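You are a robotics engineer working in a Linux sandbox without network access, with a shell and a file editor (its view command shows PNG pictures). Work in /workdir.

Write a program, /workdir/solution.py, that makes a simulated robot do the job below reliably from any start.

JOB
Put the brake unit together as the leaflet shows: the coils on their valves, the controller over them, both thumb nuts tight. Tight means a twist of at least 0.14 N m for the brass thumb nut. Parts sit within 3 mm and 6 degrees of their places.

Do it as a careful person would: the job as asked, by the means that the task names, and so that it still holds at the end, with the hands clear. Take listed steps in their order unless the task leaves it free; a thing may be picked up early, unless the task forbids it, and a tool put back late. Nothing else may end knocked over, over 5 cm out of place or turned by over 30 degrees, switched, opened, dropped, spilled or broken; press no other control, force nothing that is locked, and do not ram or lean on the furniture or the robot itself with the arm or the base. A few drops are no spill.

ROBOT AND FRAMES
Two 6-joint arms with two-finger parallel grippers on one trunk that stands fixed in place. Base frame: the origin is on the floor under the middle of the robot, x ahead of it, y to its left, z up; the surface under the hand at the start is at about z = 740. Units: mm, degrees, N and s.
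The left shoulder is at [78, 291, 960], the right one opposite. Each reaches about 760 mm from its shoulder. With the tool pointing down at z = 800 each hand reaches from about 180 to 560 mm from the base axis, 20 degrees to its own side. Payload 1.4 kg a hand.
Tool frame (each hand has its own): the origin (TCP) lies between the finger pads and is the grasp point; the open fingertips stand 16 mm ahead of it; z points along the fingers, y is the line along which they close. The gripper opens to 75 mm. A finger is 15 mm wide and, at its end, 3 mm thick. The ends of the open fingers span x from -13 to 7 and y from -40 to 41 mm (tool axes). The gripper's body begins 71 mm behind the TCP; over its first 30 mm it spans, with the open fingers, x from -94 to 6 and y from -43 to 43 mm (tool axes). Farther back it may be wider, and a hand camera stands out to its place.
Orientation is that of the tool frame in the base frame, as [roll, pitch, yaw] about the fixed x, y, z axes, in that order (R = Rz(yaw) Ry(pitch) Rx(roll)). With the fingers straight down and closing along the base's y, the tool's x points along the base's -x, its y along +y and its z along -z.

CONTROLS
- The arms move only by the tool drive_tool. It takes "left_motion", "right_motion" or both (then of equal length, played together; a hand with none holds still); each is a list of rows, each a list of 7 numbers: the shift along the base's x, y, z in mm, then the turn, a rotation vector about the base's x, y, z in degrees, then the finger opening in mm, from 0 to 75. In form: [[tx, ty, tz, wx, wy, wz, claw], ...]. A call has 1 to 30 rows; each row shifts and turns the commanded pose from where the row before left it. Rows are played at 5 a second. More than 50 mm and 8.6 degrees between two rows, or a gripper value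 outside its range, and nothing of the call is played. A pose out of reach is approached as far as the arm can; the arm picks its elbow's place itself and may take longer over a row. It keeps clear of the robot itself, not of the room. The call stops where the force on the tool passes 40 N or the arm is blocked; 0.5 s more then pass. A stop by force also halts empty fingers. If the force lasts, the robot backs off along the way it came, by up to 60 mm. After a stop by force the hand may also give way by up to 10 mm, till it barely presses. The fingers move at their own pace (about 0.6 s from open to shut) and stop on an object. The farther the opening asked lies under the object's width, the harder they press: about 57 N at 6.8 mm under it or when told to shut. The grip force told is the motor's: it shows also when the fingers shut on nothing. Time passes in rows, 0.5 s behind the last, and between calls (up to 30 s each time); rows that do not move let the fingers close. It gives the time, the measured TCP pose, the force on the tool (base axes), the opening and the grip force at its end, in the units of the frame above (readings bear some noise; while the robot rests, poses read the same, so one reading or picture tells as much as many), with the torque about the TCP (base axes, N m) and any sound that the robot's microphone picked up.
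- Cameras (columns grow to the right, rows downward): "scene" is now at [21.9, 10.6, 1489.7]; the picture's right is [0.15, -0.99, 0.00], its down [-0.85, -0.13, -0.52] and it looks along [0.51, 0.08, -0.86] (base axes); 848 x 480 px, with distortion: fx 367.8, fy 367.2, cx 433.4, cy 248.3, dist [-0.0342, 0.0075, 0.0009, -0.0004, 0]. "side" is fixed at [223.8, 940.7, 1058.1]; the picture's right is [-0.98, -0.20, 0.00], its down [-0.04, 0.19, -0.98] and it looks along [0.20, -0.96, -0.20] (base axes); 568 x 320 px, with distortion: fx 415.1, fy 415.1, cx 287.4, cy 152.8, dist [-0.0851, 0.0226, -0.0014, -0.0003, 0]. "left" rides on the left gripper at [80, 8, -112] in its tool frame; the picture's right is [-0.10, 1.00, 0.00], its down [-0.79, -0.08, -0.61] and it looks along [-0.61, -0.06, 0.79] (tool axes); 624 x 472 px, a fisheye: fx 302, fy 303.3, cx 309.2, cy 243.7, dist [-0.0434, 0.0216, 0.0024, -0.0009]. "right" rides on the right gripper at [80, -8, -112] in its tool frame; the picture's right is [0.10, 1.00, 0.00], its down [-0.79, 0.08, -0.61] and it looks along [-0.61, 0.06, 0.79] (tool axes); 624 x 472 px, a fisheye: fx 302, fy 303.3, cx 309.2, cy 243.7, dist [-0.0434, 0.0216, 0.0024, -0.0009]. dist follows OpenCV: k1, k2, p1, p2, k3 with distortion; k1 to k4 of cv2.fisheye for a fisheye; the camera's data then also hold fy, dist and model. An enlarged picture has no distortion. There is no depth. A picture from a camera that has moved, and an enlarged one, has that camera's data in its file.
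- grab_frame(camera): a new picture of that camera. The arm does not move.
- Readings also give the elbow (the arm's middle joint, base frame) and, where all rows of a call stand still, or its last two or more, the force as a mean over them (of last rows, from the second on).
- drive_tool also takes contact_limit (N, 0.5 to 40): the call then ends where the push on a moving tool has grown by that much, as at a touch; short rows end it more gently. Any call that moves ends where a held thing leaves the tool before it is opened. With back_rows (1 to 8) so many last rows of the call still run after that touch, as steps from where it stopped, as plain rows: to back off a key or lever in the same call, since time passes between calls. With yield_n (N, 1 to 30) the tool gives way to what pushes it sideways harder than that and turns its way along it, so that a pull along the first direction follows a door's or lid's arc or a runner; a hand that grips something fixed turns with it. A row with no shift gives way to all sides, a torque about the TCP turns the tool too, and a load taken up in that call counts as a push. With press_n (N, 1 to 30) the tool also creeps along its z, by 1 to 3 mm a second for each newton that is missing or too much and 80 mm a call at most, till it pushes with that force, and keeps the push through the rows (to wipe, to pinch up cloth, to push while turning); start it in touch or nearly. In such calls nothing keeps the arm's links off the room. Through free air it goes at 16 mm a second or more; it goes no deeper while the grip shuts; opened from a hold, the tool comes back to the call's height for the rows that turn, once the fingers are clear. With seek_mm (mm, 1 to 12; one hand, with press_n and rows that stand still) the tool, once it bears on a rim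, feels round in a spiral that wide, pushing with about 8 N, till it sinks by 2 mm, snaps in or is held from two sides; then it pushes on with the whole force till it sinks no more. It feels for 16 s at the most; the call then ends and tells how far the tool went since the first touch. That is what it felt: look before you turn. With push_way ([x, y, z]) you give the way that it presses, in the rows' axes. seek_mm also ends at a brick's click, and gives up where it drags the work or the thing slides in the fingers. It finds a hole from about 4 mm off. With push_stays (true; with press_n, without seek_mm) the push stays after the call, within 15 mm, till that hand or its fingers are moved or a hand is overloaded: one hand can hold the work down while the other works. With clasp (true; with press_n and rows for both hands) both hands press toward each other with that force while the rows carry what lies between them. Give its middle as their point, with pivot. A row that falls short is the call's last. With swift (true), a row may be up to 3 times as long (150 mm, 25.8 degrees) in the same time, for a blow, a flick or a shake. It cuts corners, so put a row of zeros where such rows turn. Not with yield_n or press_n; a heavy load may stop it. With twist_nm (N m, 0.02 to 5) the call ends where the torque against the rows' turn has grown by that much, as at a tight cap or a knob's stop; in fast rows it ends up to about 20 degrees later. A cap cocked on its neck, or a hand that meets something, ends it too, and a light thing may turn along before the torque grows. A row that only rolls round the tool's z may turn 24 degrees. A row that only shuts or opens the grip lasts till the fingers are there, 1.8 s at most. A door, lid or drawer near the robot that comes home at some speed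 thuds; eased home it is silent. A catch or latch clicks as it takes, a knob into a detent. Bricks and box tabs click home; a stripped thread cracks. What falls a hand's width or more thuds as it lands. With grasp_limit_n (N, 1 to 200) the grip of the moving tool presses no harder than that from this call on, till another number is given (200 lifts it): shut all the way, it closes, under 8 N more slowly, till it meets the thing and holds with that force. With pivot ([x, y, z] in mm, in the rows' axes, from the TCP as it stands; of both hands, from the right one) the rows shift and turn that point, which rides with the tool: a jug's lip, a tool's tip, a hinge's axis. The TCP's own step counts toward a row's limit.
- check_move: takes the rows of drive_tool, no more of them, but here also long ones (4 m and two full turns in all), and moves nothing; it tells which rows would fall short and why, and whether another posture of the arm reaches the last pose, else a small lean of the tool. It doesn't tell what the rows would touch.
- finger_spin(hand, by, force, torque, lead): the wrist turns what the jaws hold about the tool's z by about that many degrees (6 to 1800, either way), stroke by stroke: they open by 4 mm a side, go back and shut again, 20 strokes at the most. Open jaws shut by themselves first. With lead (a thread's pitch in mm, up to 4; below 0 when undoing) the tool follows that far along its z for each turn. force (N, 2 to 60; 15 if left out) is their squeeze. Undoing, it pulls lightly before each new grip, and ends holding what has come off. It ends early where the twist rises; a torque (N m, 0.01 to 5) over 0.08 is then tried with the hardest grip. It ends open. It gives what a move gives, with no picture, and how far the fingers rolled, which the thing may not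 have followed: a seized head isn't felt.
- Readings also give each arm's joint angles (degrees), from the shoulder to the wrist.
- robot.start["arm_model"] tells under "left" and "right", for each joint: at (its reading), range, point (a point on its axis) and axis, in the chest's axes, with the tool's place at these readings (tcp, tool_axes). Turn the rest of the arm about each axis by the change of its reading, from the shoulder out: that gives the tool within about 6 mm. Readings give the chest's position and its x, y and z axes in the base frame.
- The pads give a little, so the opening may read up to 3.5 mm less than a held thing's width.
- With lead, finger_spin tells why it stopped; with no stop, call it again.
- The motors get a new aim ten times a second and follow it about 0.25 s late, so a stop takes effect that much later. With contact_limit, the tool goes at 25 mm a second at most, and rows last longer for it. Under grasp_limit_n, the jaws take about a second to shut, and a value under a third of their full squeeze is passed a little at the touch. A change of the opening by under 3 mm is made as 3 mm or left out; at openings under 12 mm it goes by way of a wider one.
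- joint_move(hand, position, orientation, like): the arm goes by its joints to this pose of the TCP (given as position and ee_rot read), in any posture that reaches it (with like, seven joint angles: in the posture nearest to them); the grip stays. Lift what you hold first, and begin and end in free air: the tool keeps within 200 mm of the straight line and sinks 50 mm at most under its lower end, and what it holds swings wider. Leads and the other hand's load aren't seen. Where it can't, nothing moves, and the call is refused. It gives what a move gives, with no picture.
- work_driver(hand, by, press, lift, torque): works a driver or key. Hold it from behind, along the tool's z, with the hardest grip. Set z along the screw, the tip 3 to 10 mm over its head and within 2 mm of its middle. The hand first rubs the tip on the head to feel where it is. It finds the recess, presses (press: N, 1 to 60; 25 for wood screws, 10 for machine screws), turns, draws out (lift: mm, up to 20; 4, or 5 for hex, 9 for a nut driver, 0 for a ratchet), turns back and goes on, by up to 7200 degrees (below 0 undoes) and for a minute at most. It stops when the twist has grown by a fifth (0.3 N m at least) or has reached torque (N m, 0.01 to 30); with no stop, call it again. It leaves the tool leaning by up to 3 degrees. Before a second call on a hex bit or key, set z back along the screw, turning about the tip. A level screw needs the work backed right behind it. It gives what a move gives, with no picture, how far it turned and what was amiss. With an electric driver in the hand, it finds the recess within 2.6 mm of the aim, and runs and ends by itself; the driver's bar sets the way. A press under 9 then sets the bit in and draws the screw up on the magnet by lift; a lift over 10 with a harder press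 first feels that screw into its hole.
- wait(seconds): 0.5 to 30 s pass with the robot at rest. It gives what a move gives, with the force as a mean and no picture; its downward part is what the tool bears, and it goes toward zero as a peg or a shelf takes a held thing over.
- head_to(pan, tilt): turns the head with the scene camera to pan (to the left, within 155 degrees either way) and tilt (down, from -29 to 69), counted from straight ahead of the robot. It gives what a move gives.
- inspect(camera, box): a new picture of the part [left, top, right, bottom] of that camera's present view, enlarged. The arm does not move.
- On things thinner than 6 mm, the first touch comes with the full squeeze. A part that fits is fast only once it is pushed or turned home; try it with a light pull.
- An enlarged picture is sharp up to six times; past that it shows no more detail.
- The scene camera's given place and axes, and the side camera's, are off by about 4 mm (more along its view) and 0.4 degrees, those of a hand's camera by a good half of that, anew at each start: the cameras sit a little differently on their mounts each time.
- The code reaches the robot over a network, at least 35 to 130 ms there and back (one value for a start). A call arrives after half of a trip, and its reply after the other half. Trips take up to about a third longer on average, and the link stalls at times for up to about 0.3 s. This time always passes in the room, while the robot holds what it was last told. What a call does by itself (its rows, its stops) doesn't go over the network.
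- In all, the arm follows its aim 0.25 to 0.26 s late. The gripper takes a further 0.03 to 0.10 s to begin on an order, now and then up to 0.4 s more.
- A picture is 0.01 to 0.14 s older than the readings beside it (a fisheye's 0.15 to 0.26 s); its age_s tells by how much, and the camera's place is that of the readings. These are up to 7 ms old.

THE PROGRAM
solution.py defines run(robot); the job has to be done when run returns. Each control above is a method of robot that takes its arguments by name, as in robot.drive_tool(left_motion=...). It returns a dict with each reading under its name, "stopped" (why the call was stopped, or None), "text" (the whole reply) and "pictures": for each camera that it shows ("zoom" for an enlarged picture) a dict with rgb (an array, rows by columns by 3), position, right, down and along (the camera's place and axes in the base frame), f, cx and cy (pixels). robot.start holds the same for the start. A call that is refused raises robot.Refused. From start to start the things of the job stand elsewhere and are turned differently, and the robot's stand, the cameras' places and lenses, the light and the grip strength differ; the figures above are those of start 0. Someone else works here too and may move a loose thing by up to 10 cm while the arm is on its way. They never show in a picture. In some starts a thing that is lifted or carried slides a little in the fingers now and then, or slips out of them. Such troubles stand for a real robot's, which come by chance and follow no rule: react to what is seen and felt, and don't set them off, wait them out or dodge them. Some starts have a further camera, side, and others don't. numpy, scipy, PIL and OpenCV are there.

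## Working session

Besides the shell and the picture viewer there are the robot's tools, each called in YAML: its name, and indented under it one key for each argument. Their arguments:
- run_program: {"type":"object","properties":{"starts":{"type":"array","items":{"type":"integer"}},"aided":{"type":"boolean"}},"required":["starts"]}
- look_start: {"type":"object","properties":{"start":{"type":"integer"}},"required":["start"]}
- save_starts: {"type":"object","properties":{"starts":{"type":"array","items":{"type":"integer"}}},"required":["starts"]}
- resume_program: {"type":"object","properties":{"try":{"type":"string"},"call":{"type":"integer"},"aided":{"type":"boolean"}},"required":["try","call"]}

Start 0 reads:
time_s: 0.0
left_position: [288.9, 167.0, 982.8]
left_ee_rot: [-179.7, 0.0, 179.7]
left_contact_force: [0.3, 1.3, 0.0]
left_moment: [0.02, -0.02, 0.0]
left_finger_gap: 75.0
left_grip_force: 0.0
left_joint angles: [25.8, 6.6, 0.0, 96.9, 76.3, 89.7, 25.5]
left_elbow: [105.0, 277.9, 1222.1]
right_position: [258.5, -88.1, 1021.1]
right_ee_rot: [179.5, 0.1, -179.8]
right_contact_force: [0.9, -0.3, 0.0]
right_moment: [-0.01, 0.03, 0.0]
right_finger_gap: 75.0
right_grip_force: 0.0
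right_joint angles: [41.0, 11.3, 0.0, 82.8, 85.5, 89.7, 40.8]
right_elbow: [114.2, -253.0, 1218.8]
chest position: [-0.1, -0.0, 959.8]
chest axes: [[1.0, 0.0, 0.0], [0.0, 1.0, 0.0], [0.0, 0.0, 1.0]]
head pan, tilt: [8.9, 58.8]
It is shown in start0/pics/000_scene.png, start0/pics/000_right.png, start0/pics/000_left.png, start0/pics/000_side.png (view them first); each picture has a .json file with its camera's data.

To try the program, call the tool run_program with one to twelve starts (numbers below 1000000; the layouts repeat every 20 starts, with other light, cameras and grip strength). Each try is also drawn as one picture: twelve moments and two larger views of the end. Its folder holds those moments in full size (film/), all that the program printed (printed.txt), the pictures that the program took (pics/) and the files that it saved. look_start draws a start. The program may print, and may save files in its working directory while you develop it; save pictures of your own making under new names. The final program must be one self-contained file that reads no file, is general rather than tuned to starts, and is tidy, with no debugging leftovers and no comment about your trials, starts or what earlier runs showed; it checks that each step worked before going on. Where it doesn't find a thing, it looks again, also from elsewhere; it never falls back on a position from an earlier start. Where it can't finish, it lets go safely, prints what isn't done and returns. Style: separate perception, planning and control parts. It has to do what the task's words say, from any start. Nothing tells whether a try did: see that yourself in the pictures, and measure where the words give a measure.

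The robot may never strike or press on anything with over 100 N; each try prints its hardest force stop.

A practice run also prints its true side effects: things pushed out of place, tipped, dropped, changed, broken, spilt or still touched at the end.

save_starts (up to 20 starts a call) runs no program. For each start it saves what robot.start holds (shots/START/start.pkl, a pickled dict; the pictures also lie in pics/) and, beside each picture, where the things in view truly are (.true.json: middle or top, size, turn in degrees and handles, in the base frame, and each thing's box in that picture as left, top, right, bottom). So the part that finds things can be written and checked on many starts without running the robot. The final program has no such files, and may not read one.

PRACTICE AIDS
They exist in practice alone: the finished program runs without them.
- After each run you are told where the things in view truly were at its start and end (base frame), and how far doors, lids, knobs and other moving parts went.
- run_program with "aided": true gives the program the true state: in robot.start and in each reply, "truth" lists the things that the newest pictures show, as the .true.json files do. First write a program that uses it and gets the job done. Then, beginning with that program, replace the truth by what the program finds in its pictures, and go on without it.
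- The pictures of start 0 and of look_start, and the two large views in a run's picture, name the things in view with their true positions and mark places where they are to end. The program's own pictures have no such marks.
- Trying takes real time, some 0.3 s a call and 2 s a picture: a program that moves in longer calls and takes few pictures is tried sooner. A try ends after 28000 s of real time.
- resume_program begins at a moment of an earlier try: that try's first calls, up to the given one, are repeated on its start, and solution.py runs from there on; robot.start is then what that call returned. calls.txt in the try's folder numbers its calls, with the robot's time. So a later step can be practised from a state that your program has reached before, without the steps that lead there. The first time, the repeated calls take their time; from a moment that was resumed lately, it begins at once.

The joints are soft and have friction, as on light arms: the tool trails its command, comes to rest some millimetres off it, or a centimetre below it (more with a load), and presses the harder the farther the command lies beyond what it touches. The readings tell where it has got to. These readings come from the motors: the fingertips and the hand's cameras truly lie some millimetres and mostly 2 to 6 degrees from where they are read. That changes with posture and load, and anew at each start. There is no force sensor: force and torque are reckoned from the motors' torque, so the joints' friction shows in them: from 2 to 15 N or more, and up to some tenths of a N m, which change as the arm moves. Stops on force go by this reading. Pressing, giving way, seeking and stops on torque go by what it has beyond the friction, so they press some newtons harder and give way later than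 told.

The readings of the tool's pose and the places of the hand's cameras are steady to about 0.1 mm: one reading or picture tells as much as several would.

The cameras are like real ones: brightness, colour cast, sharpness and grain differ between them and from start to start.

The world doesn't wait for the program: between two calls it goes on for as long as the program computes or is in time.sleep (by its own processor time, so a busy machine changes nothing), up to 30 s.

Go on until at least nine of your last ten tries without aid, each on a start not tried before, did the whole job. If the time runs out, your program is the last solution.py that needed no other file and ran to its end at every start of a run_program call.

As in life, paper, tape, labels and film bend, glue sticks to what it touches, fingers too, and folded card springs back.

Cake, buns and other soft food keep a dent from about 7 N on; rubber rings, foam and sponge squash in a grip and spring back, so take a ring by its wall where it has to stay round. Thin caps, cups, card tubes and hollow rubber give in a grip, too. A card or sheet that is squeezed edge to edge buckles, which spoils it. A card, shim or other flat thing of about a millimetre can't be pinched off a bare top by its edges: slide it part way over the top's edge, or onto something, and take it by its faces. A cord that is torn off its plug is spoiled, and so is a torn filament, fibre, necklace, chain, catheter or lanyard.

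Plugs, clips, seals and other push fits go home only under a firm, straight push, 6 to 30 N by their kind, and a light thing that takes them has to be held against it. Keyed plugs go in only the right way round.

```bash
cd /workdir; ls -laR . | head -50; cat start0/pics/*.json | head -100; nproc; free -g; python3 -V; pip list 2>/dev/null
```

```text
.:
total 16
drwxr-xr-x  4 agent agent 4096 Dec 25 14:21 .
drwxr-xr-x 22 root  root  4096 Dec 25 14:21 ..
drwxr-xr-x  2 agent agent 4096 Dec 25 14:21 pics
drwxr-xr-x  3 agent agent 4096 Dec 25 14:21 start0

./pics:
total 8
drwxr-xr-x 2 agent agent 4096 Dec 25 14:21 .
drwxr-xr-x 4 agent agent 4096 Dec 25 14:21 ..

./start0:
total 12
drwxr-xr-x 3 agent agent 4096 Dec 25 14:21 .
drwxr-xr-x 4 agent agent 4096 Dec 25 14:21 ..
drwxr-xr-x 2 agent agent 4096 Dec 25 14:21 pics

./start0/pics:
total 1556
drwxr-xr-x 2 agent agent   4096 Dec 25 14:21 .
drwxr-xr-x 3 agent agent   4096 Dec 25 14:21 ..
-rw-r--r-- 1 agent agent    273 Jan  1  1970 000_left.json
-rw-r--r-- 1 agent agent 351949 Jan  1  1970 000_left.png
-rw-r--r-- 1 agent agent    273 Jan  1  1970 000_right.json
-rw-r--r-- 1 agent agent 323234 Jan  1  1970 000_right.png
-rw-r--r-- 1 agent agent    270 Jan  1  1970 000_scene.json
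-rw-r--r-- 1 agent agent 632896 Jan  1  1970 000_scene.png
-rw-r--r-- 1 agent agent    273 Jan  1  1970 000_side.json
-rw-r--r-- 1 agent agent 255775 Jan  1  1970 000_side.png
{"position": [209.3, 176.0, 1094.4], "right": [0.1018, 0.9948, -0.0062], "down": [0.7858, -0.0766, 0.6137], "along": [0.61, -0.0673, -0.7895], "f": 302.0, "cx": 309.2, "cy": 243.7, "fy": 303.3, "dist": [-0.0434, 0.0216, 0.0024, -0.0009], "model": "fisheye", "age_s": 0.187}{"position": [178.5, -97.4, 1132.9], "right": [-0.1023, 0.9947, 0.0084], "down": [0.7846, 0.0755, 0.6154], "along": [0.6116, 0.0696, -0.7881], "f": 302.0, "cx": 309.2, "cy": 243.7, "fy": 303.3, "dist": [-0.0434, 0.0216, 0.0024, -0.0009], "model": "fisheye", "age_s": 0.224}{"position": [21.9, 10.6, 1489.7], "right": [0.1546, -0.988, 0.0], "down": [-0.8454, -0.1323, -0.5175], "along": [0.5113, 0.08, -0.8557], "f": 367.8, "cx": 433.4, "cy": 248.3, "fy": 367.2, "dist": [-0.0342, 0.0075, 0.0009, -0.0004, 0], "model": "radial", "age_s": 0.032}{"position": [223.8, 940.7, 1058.1], "right": [-0.98, -0.199, 0.0], "down": [-0.0395, 0.1947, -0.9801], "along": [0.195, -0.9605, -0.1987], "f": 415.1, "cx": 287.4, "cy": 152.8, "fy": 415.1, "dist": [-0.0851, 0.0226, -0.0014, -0.0003, 0], "model": "radial", "age_s": 0.029}2
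               total        used        free      shared  buff/cache   available
Mem:               3           0           3           0           0           3
Swap:              0           0           0
Python 3.13.15
```

View /workdir/start0/pics/000_scene.png

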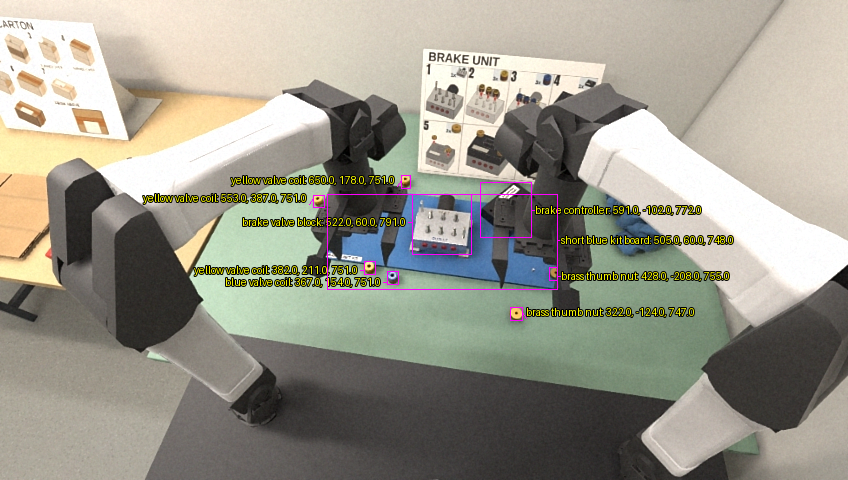

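View /workdir/start0/pics/000_right.png

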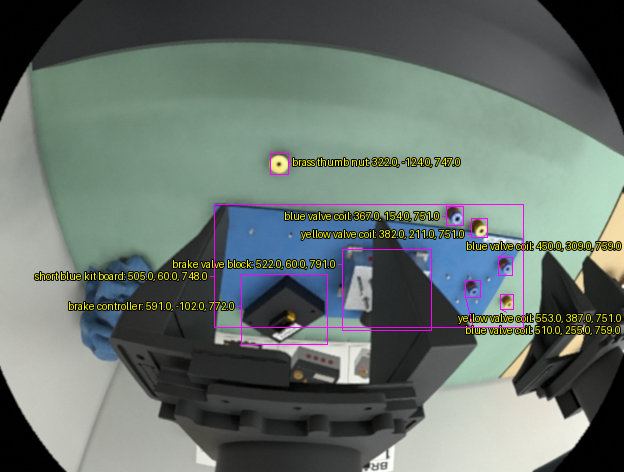

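View /workdir/start0/pics/000_left.png

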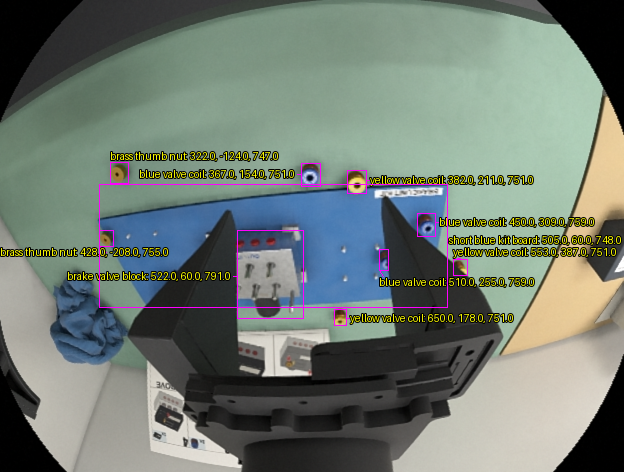

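View /workdir/start0/pics/000_side.png

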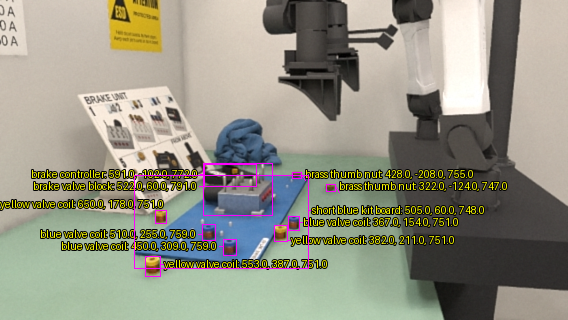

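save_starts:
  starts: [0,1,2,3,4,5,6,7,8,9,10,11,12,13,14,15,16,17,18,19]

```text
shots/0: start.pkl, pics/000_scene.true.json, pics/000_right.true.json, pics/000_left.true.json, pics/000_side.true.json
shots/1: start.pkl, pics/000_scene.true.json, pics/000_right.true.json, pics/000_left.true.json, pics/000_side.true.json
shots/2: start.pkl, pics/000_scene.true.json, pics/000_right.true.json, pics/000_left.true.json, pics/000_side.true.json
shots/3: start.pkl, pics/000_scene.true.json, pics/000_right.true.json, pics/000_left.true.json, pics/000_side.true.json
shots/4: start.pkl, pics/000_scene.true.json, pics/000_right.true.json, pics/000_left.true.json, pics/000_side.true.json
shots/5: start.pkl, pics/000_scene.true.json, pics/000_right.true.json, pics/000_left.true.json, pics/000_side.true.json
shots/6: start.pkl, pics/000_scene.true.json, pics/000_right.true.json, pics/000_left.true.json, pics/000_side.true.json
shots/7: start.pkl, pics/000_scene.true.json, pics/000_right.true.json, pics/000_left.true.json, pics/000_side.true.json
shots/8: start.pkl, pics/000_scene.true.json, pics/000_right.true.json, pics/000_left.true.json, pics/000_side.true.json
shots/9: start.pkl, pics/000_scene.true.json, pics/000_right.true.json, pics/000_left.true.json, pics/000_side.true.json
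shots/10: start.pkl, pics/000_scene.true.json, pics/000_right.true.json, pics/000_left.true.json, pics/000_side.true.json
shots/11: start.pkl, pics/000_scene.true.json, pics/000_right.true.json, pics/000_left.true.json, pics/000_side.true.json
shots/12: start.pkl, pics/000_scene.true.json, pics/000_right.true.json, pics/000_left.true.json, pics/000_side.true.json
shots/13: start.pkl, pics/000_scene.true.json, pics/000_right.true.json, pics/000_left.true.json, pics/000_side.true.json
shots/14: start.pkl, pics/000_scene.true.json, pics/000_right.true.json, pics/000_left.true.json, pics/000_side.true.json
shots/15: start.pkl, pics/000_scene.true.json, pics/000_right.true.json, pics/000_left.true.json, pics/000_side.true.json
shots/16: start.pkl, pics/000_scene.true.json, pics/000_right.true.json, pics/000_left.true.json, pics/000_side.true.json
shots/17: start.pkl, pics/000_scene.true.json, pics/000_right.true.json, pics/000_left.true.json, pics/000_side.true.json
shots/18: start.pkl, pics/000_scene.true.json, pics/000_right.true.json, pics/000_left.true.json, pics/000_side.true.json
shots/19: start.pkl, pics/000_scene.true.json, pics/000_right.true.json, pics/000_left.true.json, pics/000_side.true.json
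```

look_start:
  start: 1

```text
time_s: 0.0
left_position: [292.3, 265.5, 1032.1]
left_ee_rot: [-179.8, 0.1, 179.9]
left_contact_force: [0.1, 0.2, -1.1]
left_moment: [0.0, -0.01, 0.01]
left_finger_gap: 75.0
left_grip_force: 0.0
left_joint angles: [7.0, 2.3, 0.0, 90.3, 87.3, 89.8, 6.8]
left_elbow: [90.0, 296.0, 1224.0]
right_position: [293.7, -407.5, 977.8]
right_ee_rot: [-179.6, -0.4, 179.8]
right_contact_force: [0.0, 0.3, 0.1]
right_moment: [0.02, -0.03, -0.03]
right_finger_gap: 75.0
right_grip_force: 0.1
right_joint angles: [-20.9, 5.8, 0.0, 99.1, 75.4, 90.5, -20.7]
right_elbow: [104.1, -317.0, 1223.1]
chest position: [0.0, 0.2, 960.1]
chest axes: [[1.0, 0.0004, 0.0], [-0.0004, 1.0, 0.0], [0.0, 0.0, 1.0]]
head pan, tilt: [20.9, 49.7]
pictures: runs/002_start1/pics/000_scene.png, runs/002_start1/pics/000_right.png, runs/002_start1/pics/000_left.png, runs/002_start1/pics/000_side.png
```

```bash
cd /workdir; ls -R runs | head -30; ls shots/0 shots/0/pics; cat shots/0/pics/000_scene.true.json; echo; python3 -c "
import pickle,pprint
d=pickle.load(open('shots/0/start.pkl','rb'))
for k,v in d.items():
    if k=='pictures':
        for c,p in v.items(): print(c,{a:(b if a!='rgb' else b.shape) for a,b in p.items()})
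    else: print(k,repr(v))
"; python3 -c "import numpy,scipy,cv2,PIL;print(numpy.__version__,scipy.__version__,cv2.__version__,PIL.__version__)"; python3 -c "import matplotlib"; python3 -c "import sklearn"; which gcc g++
```

```text
runs:
002_start1

runs/002_start1:
pics

runs/002_start1/pics:
000_left.json
000_left.png
000_right.json
000_right.png
000_scene.json
000_scene.png
000_side.json
000_side.png
shots/0:
pics
start.pkl

shots/0/pics:
000_left.json
000_left.png
000_left.true.json
000_right.json
000_right.png
000_right.true.json
000_scene.json
000_scene.png
000_scene.true.json
000_side.json
000_side.png
000_side.true.json
{"time_s": 0.0, "things": [{"name": "yellow valve coil", "centre": [650.0, 178.0, 751.0], "size": [23.0, 23.0, 22.0], "yaw": 103.0, "tilt": 0, "foot_top_z": [740.0, 762.0], "box": [401, 175, 410, 188]}, {"name": "yellow valve coil", "centre": [553.0, 387.0, 751.0], "size": [23.0, 23.0, 22.0], "yaw": -135.0, "tilt": 0, "foot_top_z": [740.0, 762.0], "box": [313, 195, 324, 207]}, {"name": "yellow valve coil", "centre": [382.0, 211.0, 751.0], "size": [23.0, 23.0, 22.0], "yaw": -4.0, "tilt": 0, "foot_top_z": [740.0, 762.0], "box": [364, 261, 375, 274]}, {"name": "blue valve coil", "centre": [367.0, 154.0, 751.0], "size": [23.0, 23.0, 22.0], "yaw": -25.0, "tilt": 0, "foot_top_z": [740.0, 762.0], "box": [387, 271, 398, 284]}, {"name": "blue valve coil", "centre": [510.0, 255.0, 759.0], "size": [23.0, 23.0, 22.0], "yaw": -178.0, "tilt": 0, "foot_top_z": [748.0, 770.0]}, {"name": "blue valve coil", "centre": [450.0, 309.0, 759.0], "size": [23.0, 23.0, 22.0], "yaw": 15.0, "tilt": 0, "foot_top_z": [748.0, 770.0]}, {"name": "brake controller", "centre": [591.0, -102.0, 772.0], "size": [124.0, 92.0, 49.0], "yaw": 142.0, "tilt": 0, "foot_top_z": [748.0, 797.0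], "box": [480, 182, 531, 237]}, {"name": "brass thumb nut", "centre": [428.0, -208.0, 755.0], "size": [26.0, 26.0, 14.0], "yaw": 53.0, "tilt": 0, "foot_top_z": [748.0, 762.0], "box": [549, 267, 557, 280]}, {"name": "brass thumb nut", "centre": [322.0, -124.0, 747.0], "size": [26.0, 26.0, 14.0], "yaw": 28.0, "tilt": 0, "foot_top_z": [740.0, 754.0], "box": [510, 307, 522, 320]}, {"name": "brake valve block", "centre": [522.0, 60.0, 791.0], "size": [124.0, 154.0, 87.0], "yaw": -90.0, "tilt": 0, "foot_top_z": [748.0, 835.0], "box": [412, 194, 471, 254]}, {"name": "short blue kit board", "centre": [505.0, 60.0, 748.0], "size": [560.0, 220.0, 17.0], "yaw": -90.0, "tilt": 0, "foot_top_z": [740.0, 757.0], "box": [327, 194, 557, 289]}]}
stopped None
text 'time_s: 0.0\nleft_position: [288.9, 167.0, 982.8]\nleft_ee_rot: [-179.7, 0.0, 179.7]\nleft_contact_force: [0.3, 1.3, 0.0]\nleft_moment: [0.02, -0.02, 0.0]\nleft_finger_gap: 75.0\nleft_grip_force: 0.0\nleft_joint angles: [25.8, 6.6, 0.0, 96.9, 76.3, 89.7, 25.5]\nleft_elbow: [105.0, 277.9, 1222.1]\nright_position: [258.5, -88.1, 1021.1]\nright_ee_rot: [179.5, 0.1, -179.8]\nright_contact_force: [0.9, -0.3, 0.0]\nright_moment: [-0.01, 0.03, 0.0]\nright_finger_gap: 75.0\nright_grip_force: 0.0\nright_joint angles: [41.0, 11.3, 0.0, 82.8, 85.5, 89.7, 40.8]\nright_elbow: [114.2, -253.0, 1218.8]\nchest position: [-0.1, -0.0, 959.8]\nchest axes: [[1.0, 0.0, 0.0], [0.0, 1.0, 0.0], [0.0, 0.0, 1.0]]\nhead pan, tilt: [8.9, 58.8]'
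time_s 0.0
left_position [288.9, 167.0, 982.8]
left_ee_rot [-179.7, 0.0, 179.7]
left_contact_force [0.3, 1.3, 0.0]
left_moment [0.02, -0.02, 0.0]
left_finger_gap 75.0
left_grip_force 0.0
left_joint angles [25.8, 6.6, 0.0, 96.9, 76.3, 89.7, 25.5]
left_elbow [105.0, 277.9, 1222.1]
right_position [258.5, -88.1, 1021.1]
right_ee_rot [179.5, 0.1, -179.8]
right_contact_force [0.9, -0.3, 0.0]
right_moment [-0.01, 0.03, 0.0]
right_finger_gap 75.0
right_grip_force 0.0
right_joint angles [41.0, 11.3, 0.0, 82.8, 85.5, 89.7, 40.8]
right_elbow [114.2, -253.0, 1218.8]
chest position [-0.1, -0.0, 959.8]
chest axes [[1.0, 0.0, 0.0], [0.0, 1.0, 0.0], [0.0, 0.0, 1.0]]
head pan, tilt [8.9, 58.8]
scene {'position': array([  21.9,   10.6, 1489.7]), 'right': array([ 0.1546, -0.988 ,  0.    ]), 'down': array([-0.8454, -0.1323, -0.5175]), 'along': array([ 0.5113,  0.08  , -0.8557]), 'f': 367.8, 'cx': 433.4, 'cy': 248.3, 'fy': 367.2, 'dist': array([-0.0342,  0.0075,  0.0009, -0.0004,  0.    ]), 'model': 'radial', 'age_s': 0.032, 'rgb': (480, 848, 3)}
right {'position': array([ 178.5,  -97.4, 1132.9]), 'right': array([-0.1023,  0.9947,  0.0084]), 'down': array([0.7846, 0.0755, 0.6154]), 'along': array([ 0.6116,  0.0696, -0.7881]), 'f': 302.0, 'cx': 309.2, 'cy': 243.7, 'fy': 303.3, 'dist': array([-0.0434,  0.0216,  0.0024, -0.0009]), 'model': 'fisheye', 'age_s': 0.224, 'rgb': (472, 624, 3)}
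left {'position': array([ 209.3,  176. , 1094.4]), 'right': array([ 0.1018,  0.9948, -0.0062]), 'down': array([ 0.7858, -0.0766,  0.6137]), 'along': array([ 0.61  , -0.0673, -0.7895]), 'f': 302.0, 'cx': 309.2, 'cy': 243.7, 'fy': 303.3, 'dist': array([-0.0434,  0.0216,  0.0024, -0.0009]), 'model': 'fisheye', 'age_s': 0.187, 'rgb': (472, 624, 3)}
side {'position': array([ 223.8,  940.7, 1058.1]), 'right': array([-0.98 , -0.199,  0.   ]), 'down': array([-0.0395,  0.1947, -0.9801]), 'along': array([ 0.195 , -0.9605, -0.1987]), 'f': 415.1, 'cx': 287.4, 'cy': 152.8, 'fy': 415.1, 'dist': array([-0.0851,  0.0226, -0.0014, -0.0003,  0.    ]), 'model': 'radial', 'age_s': 0.029, 'rgb': (320, 568, 3)}
arm_model {'left': {'at': [25.84, 6.64, 0.0, 96.9, 76.28, 89.71, 25.53], 'range': [[-148.0, 173.0], [-88.0, 118.0], [0.0, 0.0], [2.0, 175.0], [-88.0, 88.0], [2.0, 178.0], [-118.0, 118.0]], 'point': [[60.0, 300.0, -40.9], [78.0, 291.3, 0.0], [78.0, 291.3, 0.0], [105.5, 277.9, 262.2], [332.5, 168.0, 263.2], [368.3, 150.7, 189.3], [332.7, 167.7, 153.9]], 'axis': [[0.0, 0.0, -1.0], [0.4358, 0.9, 0.0], [0.0, 0.0, 0.0], [0.4358, 0.9, 0.0], [0.4358, 0.9, 0.0], [0.9, -0.4358, 0.0031], [-0.0006, 0.0059, 1.0]], 'slides': [False, False, False, False, False, False, False], 'tcp': [288.8, 167.2, 22.9], 'tool_axes': [[-1.0, 0.0054, -0.0006], [0.0054, 1.0, -0.0059], [0.0006, -0.0059, -1.0]]}, 'right': {'at': [40.99, 11.3, 0.0, 82.75, 85.51, 89.69, 40.78], 'range': [[-148.0, 173.0], [-88.0, 118.0], [0.0, 0.0], [2.0, 175.0], [-88.0, 88.0], [2.0, 178.0], [-118.0, 118.0]], 'point': [[60.0, -300.0, -40.9], [75.1, -286.9, 0.0], [75.1, -286.9, 0.0], [114.1, -252.9, 258.9], [301.8, -89.8, 301.4], [332.1, -63.6, 227.7], [302.3, -89.2, 192.1]], 'axis': [[0.0, 0.0, 1.0], [-0.656, 0.7548, 0.0], [0.0, 0.0, 0.0],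 [-0.656, 0.7548, 0.0], [-0.656, 0.7548, 0.0], [-0.7548, -0.6559, -0.0076], [0.0022, 0.0091, -1.0]], 'slides': [False, False, False, False, False, False, False], 'tcp': [258.6, -88.1, 61.0], 'tool_axes': [[-1.0, -0.0036, -0.0022], [-0.0037, 1.0, 0.0091], [0.0022, 0.0091, -1.0]]}}
2.3.5 1.16.1 4.12.0 12.3.0Traceback (most recent call last):
  File "<string>", line 1, in <module>
    import matplotlib
ModuleNotFoundError: No module named 'matplotlib'
Traceback (most recent call last):
  File "<string>", line 1, in <module>
    import sklearn
ModuleNotFoundError: No module named 'sklearn'
which: no gcc in (/usr/local/sbin:/usr/local/bin:/usr/sbin:/usr/bin:/sbin:/bin)
which: no g++ in (/usr/local/sbin:/usr/local/bin:/usr/sbin:/usr/bin:/sbin:/bin)
```

View /workdir/runs/002_start1/pics/000_scene.png

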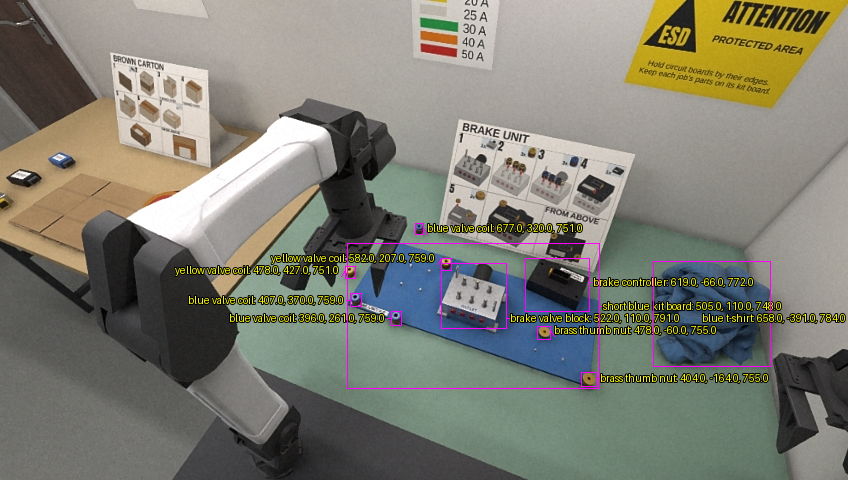

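```bash
cd /workdir; mkdir -p dev view; cat > dev/survey.py <<'E'
import json,pickle,glob,numpy as np,cv2
for s in range(20):
    d=pickle.load(open(f'shots/{s}/start.pkl','rb'))
    th={}
    for f in glob.glob(f'shots/{s}/pics/*.true.json'):
        for t in json.load(open(f))['things']:
            th[(t['name'],tuple(t['centre']))]=t
    print('---',s,d['left_position'],d['right_position'],d['head pan, tilt'],d['chest position'],list(d['pictures']), {c:p['rgb'].shape[:2] for c,p in d['pictures'].items()})
    for k,t in sorted(th.items()):
        print('   ',t['name'],t['centre'],t['size'],t['yaw'],t['tilt'],t['foot_top_z'],{a:b for a,b in t.items() if a not in('name','centre','size','yaw','tilt','foot_top_z','box')} or '')
for k in range(0,20,4):
    ims=[cv2.resize(cv2.imread(f'shots/{s}/pics/000_scene.png'),(848,480)) for s in range(k,k+4)]
    cv2.imwrite(f'view/scenes{k}.png',np.vstack([np.hstack(ims[:2]),np.hstack(ims[2:])]))
E
python3 dev/survey.py
```

```text
--- 0 [288.9, 167.0, 982.8] [258.5, -88.1, 1021.1] [8.9, 58.8] [-0.1, -0.0, 959.8] ['scene', 'right', 'left', 'side'] {'scene': (480, 848), 'right': (472, 624), 'left': (472, 624), 'side': (320, 568)}
    blue valve coil [367.0, 154.0, 751.0] [23.0, 23.0, 22.0] -25.0 0 [740.0, 762.0] 
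    blue valve coil [450.0, 309.0, 759.0] [23.0, 23.0, 22.0] 15.0 0 [748.0, 770.0] 
    blue valve coil [510.0, 255.0, 759.0] [23.0, 23.0, 22.0] -178.0 0 [748.0, 770.0] 
    brake controller [591.0, -102.0, 772.0] [124.0, 92.0, 49.0] 142.0 0 [748.0, 797.0] 
    brake valve block [522.0, 60.0, 791.0] [124.0, 154.0, 87.0] -90.0 0 [748.0, 835.0] 
    brass thumb nut [322.0, -124.0, 747.0] [26.0, 26.0, 14.0] 28.0 0 [740.0, 754.0] 
    brass thumb nut [428.0, -208.0, 755.0] [26.0, 26.0, 14.0] 53.0 0 [748.0, 762.0] 
    short blue kit board [505.0, 60.0, 748.0] [560.0, 220.0, 17.0] -90.0 0 [740.0, 757.0] 
    yellow valve coil [382.0, 211.0, 751.0] [23.0, 23.0, 22.0] -4.0 0 [740.0, 762.0] 
    yellow valve coil [553.0, 387.0, 751.0] [23.0, 23.0, 22.0] -135.0 0 [740.0, 762.0] 
    yellow valve coil [650.0, 178.0, 751.0] [23.0, 23.0, 22.0] 103.0 0 [740.0, 762.0] 
--- 1 [292.3, 265.5, 1032.1] [293.7, -407.5, 977.8] [20.9, 49.7] [0.0, 0.2, 960.1] ['scene', 'right', 'left', 'side'] {'scene': (480, 848), 'right': (472, 624), 'left': (472, 624), 'side': (320, 568)}Traceback (most recent call last):
  File "/workdir/dev/survey.py", line 10, in <module>
    print('   ',t['name'],t['centre'],t['size'],t['yaw'],t['tilt'],t['foot_top_z'],{a:b for a,b in t.items() if a not in('name','centre','size','yaw','tilt','foot_top_z','box')} or '')
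                                      ~^^^^^^^^
KeyError: 'size'
```

```bash
cd /workdir; sed -i "s/t\['size'\],t\['yaw'\],t\['tilt'\],t\['foot_top_z'\]/t.get('size'),t.get('yaw'),t.get('tilt'),t.get('foot_top_z')/" dev/survey.py; python3 dev/survey.py | sed 's/\.0//g; s/valve //; s/\[23, 23, 22\]//' | cut -c1-220
```

```text
--- 0 [288.9, 167, 982.8] [258.5, -88.1, 1021.1] [8.9, 58.8] [-0.1, -0, 959.8] ['scene', 'right', 'left', 'side'] {'scene': (480, 848), 'right': (472, 624), 'left': (472, 624), 'side': (320, 568)}
    blue coil [367, 154, 751]  -25 0 [740, 762] 
    blue coil [450, 309, 759]  15 0 [748, 770] 
    blue coil [510, 255, 759]  -178 0 [748, 770] 
    brake controller [591, -102, 772] [124, 92, 49] 142 0 [748, 797] 
    brake block [522, 60, 791] [124, 154, 87] -90 0 [748, 835] 
    brass thumb nut [322, -124, 747] [26, 26, 14] 28 0 [740, 754] 
    brass thumb nut [428, -208, 755] [26, 26, 14] 53 0 [748, 762] 
    short blue kit board [505, 60, 748] [560, 220, 17] -90 0 [740, 757] 
    yellow coil [382, 211, 751]  -4 0 [740, 762] 
    yellow coil [553, 387, 751]  -135 0 [740, 762] 
    yellow coil [650, 178, 751]  103 0 [740, 762] 
--- 1 [292.3, 265.5, 1032.1] [293.7, -407.5, 977.8] [20.9, 49.7] [0, 0.2, 960.1] ['scene', 'right', 'left', 'side'] {'scene': (480, 848), 'right': (472, 624), 'left': (472, 624), 'side': (320, 568)}
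    blue t-shirt [658, -391, 784] None None None None {'corners': [[510, -327, 747], [557, -476, 742], [733, -455, 801], [729, -302, 743]], 'top_z': 884, 'own_corners': [[650, -298, 743], [677, -402, 742], [529, -311, 75
    blue coil [396, 261, 759]  -96 0 [748, 770] 
    blue coil [407, 370, 759]  -87 0 [748, 770] 
    blue coil [677, 320, 751]  118 0 [740, 762] 
    brake controller [619, -66, 772] [124, 92, 49] 79 8 [740, 804] 
    brake block [522, 110, 791] [124, 154, 87] -90 0 [748, 835] 
    brass thumb nut [404, -164, 755] [26, 26, 14] 95 0 [748, 762] 
    brass thumb nut [478, -60, 755] [26, 26, 14] -115 0 [748, 762] 
    short blue kit board [505, 110, 748] [560, 220, 17] -90 0 [740, 757] 
    yellow coil [478, 427, 751]  -98 0 [740, 762] 
    yellow coil [552, 434, 751]  84 0 [740, 762] 
    yellow coil [582, 207, 759]  6 0 [748, 770] 
--- 2 [309.6, 247.1, 983] [272.1, -21.9, 983.1] [11.8, 59.4] [-0, -0, 960] ['scene', 'right', 'left', 'side'] {'scene': (480, 848), 'right': (472, 624), 'left': (472, 624), 'side': (320, 568)}
    blue coil [372, 354, 750]  81 90 [736, 765] 
    blue coil [471, 211, 759]  6 0 [748, 770] 
    blue coil [581, 230, 759]  -116 0 [748, 770] 
    brake controller [592, -51, 772] [124, 92, 49] -58 0 [748, 797] 
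    brake block [522, 110, 791] [124, 154, 87] -90 0 [748, 835] 
    brass thumb nut [330, -139, 747] [26, 26, 14] 167 0 [740, 754] 
    brass thumb nut [440, -258, 747] [26, 26, 14] -31 0 [740, 754] 
    short blue kit board [505, 110, 748] [560, 220, 17] -90 0 [740, 757] 
    yellow coil [459, 451, 751]  150 0 [740, 762] 
    yellow coil [514, 414, 751]  18 0 [740, 762] 
    yellow coil [613, 276, 759]  81 0 [748, 770] 
--- 3 [275, 440.6, 982.3] [328.3, -219.6, 983] [-7.9, 62.3] [-0.2, 0.1, 960.2] ['scene', 'right', 'left', 'side'] {'scene': (480, 848), 'right': (472, 624), 'left': (472, 624), 'side': (320, 568)}
    blue coil [431, 249, 751]  -70 0 [740, 762] 
    blue coil [441, 24, 759]  74 0 [748, 770] 
    blue coil [638, 51, 751]  -111 0 [740, 762] 
    brake controller [624, -298, 772] [124, 92, 49] 7 6 [740, 803] 
    brake block [522, -90, 791] [124, 154, 87] -90 0 [748, 835] 
    brass thumb nut [305, -259, 747] [26, 26, 14] 148 0 [740, 754] 
    brass thumb nut [482, -333, 755] [26, 26, 14] 71 0 [748, 762] 
    label feeder [526, 660, 777] [120, 118, 75] -90 0 [740, 815] 
    return label [500, 660, 815] [76, 114, 0] -90 0 [814, 816] 
    short blue kit board [505, -90, 748] [560, 220, 17] -90 0 [740, 757] 
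    yellow coil [449, 76, 759]  149 0 [748, 770] 
    yellow coil [510, 132, 759]  -60 0 [748, 770] 
    yellow coil [540, 212, 751]  63 0 [740, 762] 
--- 4 [266.1, 451.6, 980.9] [312.4, -117.2, 983] [2.4, 59.3] [0.2, 0.1, 960.1] ['scene', 'right', 'left', 'side'] {'scene': (480, 848), 'right': (472, 624), 'left': (472, 624), 'side': (320, 568)}
    blue coil [442, 227, 759]  -13 0 [748, 770] 
    blue coil [552, 230, 759]  -107 0 [748, 770] 
    blue coil [584, 130, 759]  178 0 [748, 770] 
    brake controller [553, -206, 772] [124, 92, 49] 40 0 [748, 797] 
    brake block [522, -40, 791] [124, 154, 87] -90 0 [748, 835] 
    brass thumb nut [345, -238, 747] [26, 26, 14] -110 0 [740, 754] 
    brass thumb nut [421, -299, 755] [26, 26, 14] 105 0 [748, 762] 
    label feeder [526, 710, 777] [120, 118, 75] -90 0 [740, 815] 
    return label [500, 710, 815] [76, 114, 0] -90 0 [814, 816] 
    short blue kit board [505, -40, 748] [560, 220, 17] -90 0 [740, 757] 
    yellow coil [346, 47, 751]  -72 0 [740, 762] 
    yellow coil [373, 142, 750]  -89 90 [736, 765] 
    yellow coil [505, 91, 759]  117 0 [748, 770] 
--- 5 [306, 136.5, 982.8] [267.1, -61.1, 1017] [-1.1, 57.3] [-0, -0.1, 960.2] ['scene', 'right', 'left', 'side'] {'scene': (480, 848), 'right': (472, 624), 'left': (472, 624), 'side': (320, 568)}
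    blue coil [412, 77, 759]  -88 0 [748, 770] 
    blue coil [430, 201, 759]  125 0 [748, 770] 
    blue coil [660, 146, 751]  126 0 [740, 762] 
    brake controller [599, -136, 772] [124, 92, 49] -172 0 [748, 797] 
    brake block [522, 10, 791] [124, 154, 87] -90 0 [748, 835] 
    brass thumb nut [311, -227, 747] [26, 26, 14] -85 0 [740, 754] 
    brass thumb nut [480, -171, 755] [26, 26, 14] -167 0 [748, 762] 
    short blue kit board [505, 10, 748] [560, 220, 17] -90 0 [740, 757] 
    yellow coil [383, 143, 751]  6 0 [740, 762] 
    yellow coil [486, 347, 751]  14 0 [740, 762] 
    yellow coil [533, 124, 759]  -161 0 [748, 770] 
--- 6 [272.5, 442, 980.5] [286.2, -171.6, 1021.2] [-17.7, 61.3] [-0.1, -0.1, 960] ['scene', 'right', 'left', 'side'] {'scene': (480, 848), 'right': (472, 624), 'left': (472, 624), 'side': (320, 568)}
    blue coil [381, 15, 754]  -141 22 [738, 770] 
    blue coil [438, 157, 759]  -7 0 [748, 770] 
    blue coil [638, 87, 750]  90 90 [736, 765] 
    brake controller [576, -302, 772] [124, 92, 49] -114 0 [748, 797] 
    brake block [522, -90, 791] [124, 154, 87] -90 0 [748, 835] 
    brass thumb nut [387, -229, 749] [26, 26, 14] -63 17 [737, 760] 
    brass thumb nut [447, -418, 747] [26, 26, 14] 33 0 [740, 754] 
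    label feeder [526, 660, 777] [120, 118, 75] -90 0 [740, 815] 
    return label [500, 660, 815] [76, 114, 0] -90 0 [814, 816] 
    short blue kit board [505, -90, 748] [560, 220, 17] -90 0 [740, 757] 
    yellow coil [383, 98, 754]  -158 26 [738, 771] 
    yellow coil [541, 226, 751]  143 0 [740, 762] 
    yellow coil [648, 16, 751]  -126 0 [740, 762] 
--- 7 [255, 470.8, 981.9] [265.7, -451.7, 982.5] [3.5, 60.6] [-0.1, 0.1, 959.9] ['scene', 'right', 'left', 'side'] {'scene': (480, 848), 'right': (472, 624), 'left': (472, 624), 'side': (320, 568)}
    blue t-shirt [658, -492, 784] None None None None {'corners': [[510, -427, 747], [557, -577, 742], [733, -555, 801], [729, -402, 743]], 'top_z': 884, 'own_corners': [[650, -398, 743], [677, -502, 742], [529, -411, 75
    blue coil [326, 76, 751]  145 0 [740, 762] 
    blue coil [511, 237, 759]  -90 0 [748, 770] 
    blue coil [663, -53, 751]  152 0 [740, 762] 
    brake controller [507, -170, 772] [124, 92, 49] 149 0 [748, 797] 
    brass thumb nut [269, -180, 747] [26, 26, 14] -148 0 [740, 754] 
    brass thumb nut [386, -152, 749] [26, 26, 14] -8 15 [738, 759] 
    label feeder [526, 760, 777] [120, 118, 75] -90 0 [740, 815] 
    return label [500, 760, 815] [76, 114, 0] -90 0 [814, 816] 
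    yellow coil [446, 318, 750]  -179 90 [736, 765] 
    yellow coil [549, 339, 751]  54 0 [740, 762] 
    yellow coil [571, 201, 759]  -164 0 [748, 770] 
--- 8 [266.1, 458.1, 981.6] [316.1, -110.1, 983.2] [-15.7, 55.5] [0, 0, 959.9] ['scene', 'right', 'left', 'side'] {'scene': (480, 848), 'right': (472, 624), 'left': (472, 624), 'side': (320, 568)}
    blue coil [513, 338, 751]  71 0 [740, 762] 
    blue coil [550, 269, 759]  70 0 [748, 770] 
    blue coil [667, 189, 751]  -168 0 [740, 762] 
    brake controller [625, -165, 772] [124, 92, 49] 177 6 [740, 803] 
    brake block [522, 10, 791] [124, 154, 87] -90 0 [748, 835] 
    brass thumb nut [359, -154, 747] [26, 26, 14] -172 0 [740, 754] 
    brass thumb nut [464, -188, 755] [26, 26, 14] -118 0 [748, 762] 
    label feeder [526, 760, 777] [120, 118, 75] -90 0 [740, 815] 
    return label [500, 760, 815] [76, 114, 0] -90 0 [814, 816] 
    short blue kit board [505, 10, 748] [560, 220, 17] -90 0 [740, 757] 
    yellow coil [446, 134, 759]  41 0 [748, 770] 
    yellow coil [466, 268, 759]  140 0 [748, 770] 
    yellow coil [512, -96, 759]  104 0 [748, 770] 
--- 9 [261.7, 456.5, 982.1] [299.5, -146.3, 1017.1] [-5.4, 58.4] [-0, -0.2, 959.9] ['scene', 'right', 'left', 'side'] {'scene': (480, 848), 'right': (472, 624), 'left': (472, 624), 'side': (320, 568)}
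    blue coil [373, 48, 750]  -90 90 [736, 765] 
    blue coil [410, 143, 759]  -121 0 [748, 770] 
    blue coil [603, 135, 759]  127 0 [748, 770] 
    brake controller [595, -214, 772] [124, 92, 49] -10 0 [748, 797] 
    brake block [522, -40, 791] [124, 154, 87] -90 0 [748, 835] 
    brass thumb nut [319, -195, 747] [26, 26, 14] -126 0 [740, 754] 
    brass thumb nut [403, -361, 747] [26, 26, 14] 25 0 [740, 754] 
    label feeder [526, 710, 777] [120, 118, 75] -90 0 [740, 815] 
    return label [500, 710, 815] [76, 114, 0] -90 0 [814, 816] 
    short blue kit board [505, -40, 748] [560, 220, 17] -90 0 [740, 757] 
    yellow coil [456, 231, 759]  -33 0 [748, 770] 
    yellow coil [491, 301, 751]  152 0 [740, 762] 
    yellow coil [508, 130, 759]  6 0 [748, 770] 
--- 10 [293.8, 161.5, 982.9] [261.5, -80.8, 982.6] [-1.1, 56.3] [-0, 0, 960] ['scene', 'right', 'left', 'side'] {'scene': (480, 848), 'right': (472, 624), 'left': (472, 624), 'side': (320, 568)}
    blue coil [278, 58, 751]  112 0 [740, 762] 
    blue coil [403, 203, 759]  -96 0 [748, 770] 
    blue coil [572, 198, 759]  -78 0 [748, 770] 
    brake controller [546, -149, 772] [124, 92, 49] -117 0 [748, 797] 
    brake block [522, 10, 791] [124, 154, 87] -90 0 [748, 835] 
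    brass thumb nut [386, -169, 749] [26, 26, 14] -126 16 [737, 760] 
    brass thumb nut [389, -263, 751] [26, 26, 14] 113 50 [733, 769] 
    short blue kit board [505, 10, 748] [560, 220, 17] -90 0 [740, 757] 
    yellow coil [496, 100, 759]  14 0 [748, 770] 
    yellow coil [550, 323, 751]  9 0 [740, 762] 
    yellow coil [612, 124, 759]  -141 0 [748, 770] 
--- 11 [329.6, 216.6, 982.7] [266.5, -65.2, 983] [23.8, 55.8] [-0.1, -0.1, 959.8] ['scene', 'right', 'left', 'side'] {'scene': (480, 848), 'right': (472, 624), 'left': (472, 624), 'side': (320, 568)}
    blue coil [374, 170, 750]  -136 90 [736, 765] 
    blue coil [430, 268, 759]  -82 0 [748, 770] 
    blue coil [580, 231, 759]  -123 0 [748, 770] 
    brake controller [565, -93, 772] [124, 92, 49] -101 0 [748, 797] 
    brake block [522, 60, 791] [124, 154, 87] -90 0 [748, 835] 
    brass thumb nut [320, -206, 747] [26, 26, 14] -162 0 [740, 754] 
    brass thumb nut [478, -200, 755] [26, 26, 14] -154 0 [748, 762] 
    short blue kit board [505, 60, 748] [560, 220, 17] -90 0 [740, 757] 
    yellow coil [437, 189, 759]  67 0 [748, 770] 
    yellow coil [450, 382, 751]  -73 0 [740, 762] 
    yellow coil [518, 256, 759]  14 0 [748, 770] 
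--- 12 [347.4, 258.1, 982.5] [262.4, -78.6, 1014.7] [11.9, 60.1] [-0.1, -0.2, 959.9] ['scene', 'right', 'left', 'side'] {'scene': (480, 848), 'right': (472, 624), 'left': (472, 624), 'side': (320, 568)}
    blue coil [476, 246, 759]  33 0 [748, 770] 
    blue coil [550, 224, 759]  -66 0 [748, 770] 
    blue coil [552, 332, 759]  174 0 [748, 770] 
    brake controller [616, -153, 772] [124, 92, 49] -155 0 [748, 797] 
    brake block [572, 60, 791] [124, 154, 87] -90 0 [748, 835] 
    brass thumb nut [303, -144, 747] [26, 26, 14] -109 0 [740, 754] 
    brass thumb nut [508, -181, 755] [26, 26, 14] 86 0 [748, 762] 
    short blue kit board [555, 60, 748] [560, 220, 17] -90 0 [740, 757] 
    yellow coil [447, 183, 759]  -13 0 [748, 770] 
    yellow coil [461, 302, 759]  108 0 [748, 770] 
    yellow coil [663, 277, 759]  106 0 [748, 770] 
--- 13 [331.9, 271.9, 982.6] [272.9, -14, 983.4] [9.4, 59.9] [-0.1, 0.1, 959.9] ['scene', 'right', 'left', 'side'] {'scene': (480, 848), 'right': (472, 624), 'left': (472, 624), 'side': (320, 568)}
    blue coil [413, 157, 759]  71 0 [748, 770] 
    blue coil [452, 209, 759]  58 0 [748, 770] 
    blue coil [646, 209, 751]  -83 0 [740, 762] 
    brake controller [565, -36, 772] [124, 92, 49] 20 0 [748, 797] 
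    brake block [522, 110, 791] [124, 154, 87] -90 0 [748, 835] 
    brass thumb nut [277, -63, 747] [26, 26, 14] 7 0 [740, 754] 
    brass thumb nut [361, -70, 747] [26, 26, 14] 93 0 [740, 754] 
    short blue kit board [505, 110, 748] [560, 220, 17] -90 0 [740, 757] 
    yellow coil [417, 283, 759]  -5 0 [748, 770] 
    yellow coil [490, 341, 759]  -130 0 [748, 770] 
    yellow coil [500, 201, 759]  -46 0 [748, 770] 
--- 14 [315.9, 236.8, 982.8] [269, -51.7, 983.1] [6.2, 55.9] [0, -0.1, 960.1] ['scene', 'right', 'left', 'side'] {'scene': (480, 848), 'right': (472, 624), 'left': (472, 624), 'side': (320, 568)}
    blue coil [396, 306, 759]  61 0 [748, 770] 
    blue coil [470, 406, 750]  -4 90 [736, 765] 
    blue coil [518, 232, 759]  69 0 [748, 770] 
    brake controller [556, -85, 772] [124, 92, 49] -49 0 [748, 797] 
    brake block [522, 110, 791] [124, 154, 87] -90 0 [748, 835] 
    brass thumb nut [382, -230, 747] [26, 26, 14] -134 0 [740, 754] 
    brass thumb nut [400, -125, 755] [26, 26, 14] 88 0 [748, 762] 
    short blue kit board [505, 110, 748] [560, 220, 17] -90 0 [740, 757] 
    yellow coil [466, 220, 759]  119 0 [748, 770] 
    yellow coil [529, 411, 750]  6 90 [736, 765] 
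    yellow coil [604, 267, 759]  -62 0 [748, 770] 
--- 15 [222.5, 498.7, 1015] [268.2, -60.1, 982.9] [8.4, 59.1] [-0.1, -0.1, 960.1] ['scene', 'right', 'left', 'side'] {'scene': (480, 848), 'right': (472, 624), 'left': (472, 624), 'side': (320, 568)}
    blue coil [381, 177, 754]  -20 23 [738, 770] 
    blue coil [550, 411, 750]  6 90 [736, 765] 
    blue coil [595, 267, 759]  15 0 [748, 770] 
    brake controller [588, -113, 772] [124, 92, 49] -113 0 [748, 797] 
    brake block [522, 110, 791] [124, 154, 87] -90 0 [748, 835] 
    brass thumb nut [302, -45, 747] [26, 26, 14] 144 0 [740, 754] 
    brass thumb nut [427, -87, 755] [26, 26, 14] 113 0 [748, 762] 
    short blue kit board [505, 110, 748] [560, 220, 17] -90 0 [740, 757] 
    yellow coil [418, 312, 759]  -55 0 [748, 770] 
    yellow coil [451, 203, 759]  -122 0 [748, 770] 
    yellow coil [653, 117, 751]  101 0 [740, 762] 
--- 16 [357.3, 250, 982.7] [318.4, -103, 983.1] [10.3, 58.9] [-0, -0.2, 960.1] ['scene', 'right', 'left', 'side'] {'scene': (480, 848), 'right': (472, 624), 'left': (472, 624), 'side': (320, 568)}
    blue coil [411, 163, 759]  57 0 [748, 770] 
    blue coil [502, 364, 750]  -174 90 [736, 765] 
    blue coil [636, 248, 751]  -125 0 [740, 762] 
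    brake controller [501, -110, 772] [124, 92, 49] 103 0 [748, 797] 
    brake block [522, 60, 791] [124, 154, 87] -90 0 [748, 835] 
    brass thumb nut [319, -99, 747] [26, 26, 14] -47 0 [740, 754] 
    brass thumb nut [413, -98, 755] [26, 26, 14] 85 0 [748, 762] 
    short blue kit board [505, 60, 748] [560, 220, 17] -90 0 [740, 757] 
    yellow coil [411, 285, 759]  -100 0 [748, 770] 
    yellow coil [439, 227, 759]  -122 0 [748, 770] 
    yellow coil [636, 126, 751]  -126 0 [740, 762] 
--- 17 [315.9, 112.8, 982.7] [289, -166.9, 982.8] [-8.1, 58] [0, 0, 960.2] ['scene', 'right', 'left', 'side'] {'scene': (480, 848), 'right': (472, 624), 'left': (472, 624), 'side': (320, 568)}
    blue coil [417, 290, 751]  85 0 [740, 762] 
    blue coil [547, 266, 751]  -129 0 [740, 762] 
    blue coil [659, 129, 751]  -12 0 [740, 762] 
    brake controller [521, -195, 772] [124, 92, 49] 76 0 [748, 797] 
    brake block [522, -40, 791] [124, 154, 87] -90 0 [748, 835] 
    brass thumb nut [336, -254, 747] [26, 26, 14] 146 0 [740, 754] 
    brass thumb nut [441, -328, 751] [26, 26, 14] 7 46 [734, 768] 
    short blue kit board [505, -40, 748] [560, 220, 17] -90 0 [740, 757] 
    yellow coil [380, 15, 751]  117 0 [740, 762] 
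    yellow coil [382, 113, 751]  -88 0 [740, 762] 
    yellow coil [658, -81, 751]  -105 0 [740, 762] 
--- 18 [240, 484.8, 1023.9] [268.9, -47.9, 983.2] [10.4, 58.8] [-0, 0, 960] ['scene', 'right', 'left', 'side'] {'scene': (480, 848), 'right': (472, 624), 'left': (472, 624), 'side': (320, 568)}
    blue coil [414, 334, 759]  132 0 [748, 770] 
    blue coil [487, 398, 751]  168 0 [740, 762] 
    blue coil [556, 273, 759]  77 0 [748, 770] 
    brake controller [607, -146, 772] [124, 92, 49] 111 0 [748, 797] 
    brake block [522, 60, 791] [124, 154, 87] -90 0 [748, 835] 
    brass thumb nut [358, -110, 747] [26, 26, 14] 53 0 [740, 754] 
    brass thumb nut [480, -210, 755] [26, 26, 14] 177 0 [748, 762] 
    short blue kit board [505, 60, 748] [560, 220, 17] -90 0 [740, 757] 
    yellow coil [381, 204, 751]  -9 0 [740, 762] 
    yellow coil [558, 361, 750]  169 90 [736, 765] 
    yellow coil [648, 85, 751]  -56 0 [740, 762] 
--- 19 [305.1, 133.1, 1016] [300.8, -144.3, 982.9] [-0.2, 58.6] [0, -0.2, 959.8] ['scene', 'right', 'left', 'side'] {'scene': (480, 848), 'right': (472, 624), 'left': (472, 624), 'side': (320, 568)}
    blue coil [415, 69, 759]  -104 0 [748, 770] 
    blue coil [435, 309, 751]  72 0 [740, 762] 
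    blue coil [674, 204, 751]  111 0 [740, 762] 
    brake controller [537, -175, 772] [124, 92, 49] -90 0 [748, 797] 
    brake block [522, 10, 791] [124, 154, 87] -90 0 [748, 835] 
    brass thumb nut [399, -199, 755] [26, 26, 14] -30 0 [748, 762] 
    brass thumb nut [458, -177, 755] [26, 26, 14] -118 0 [748, 762] 
    short blue kit board [505, 10, 748] [560, 220, 17] -90 0 [740, 757] 
    yellow coil [354, 153, 751]  -115 0 [740, 762] 
    yellow coil [436, 184, 759]  -67 0 [748, 770] 
    yellow coil [658, 145, 751]  -49 0 [740, 762] 
```

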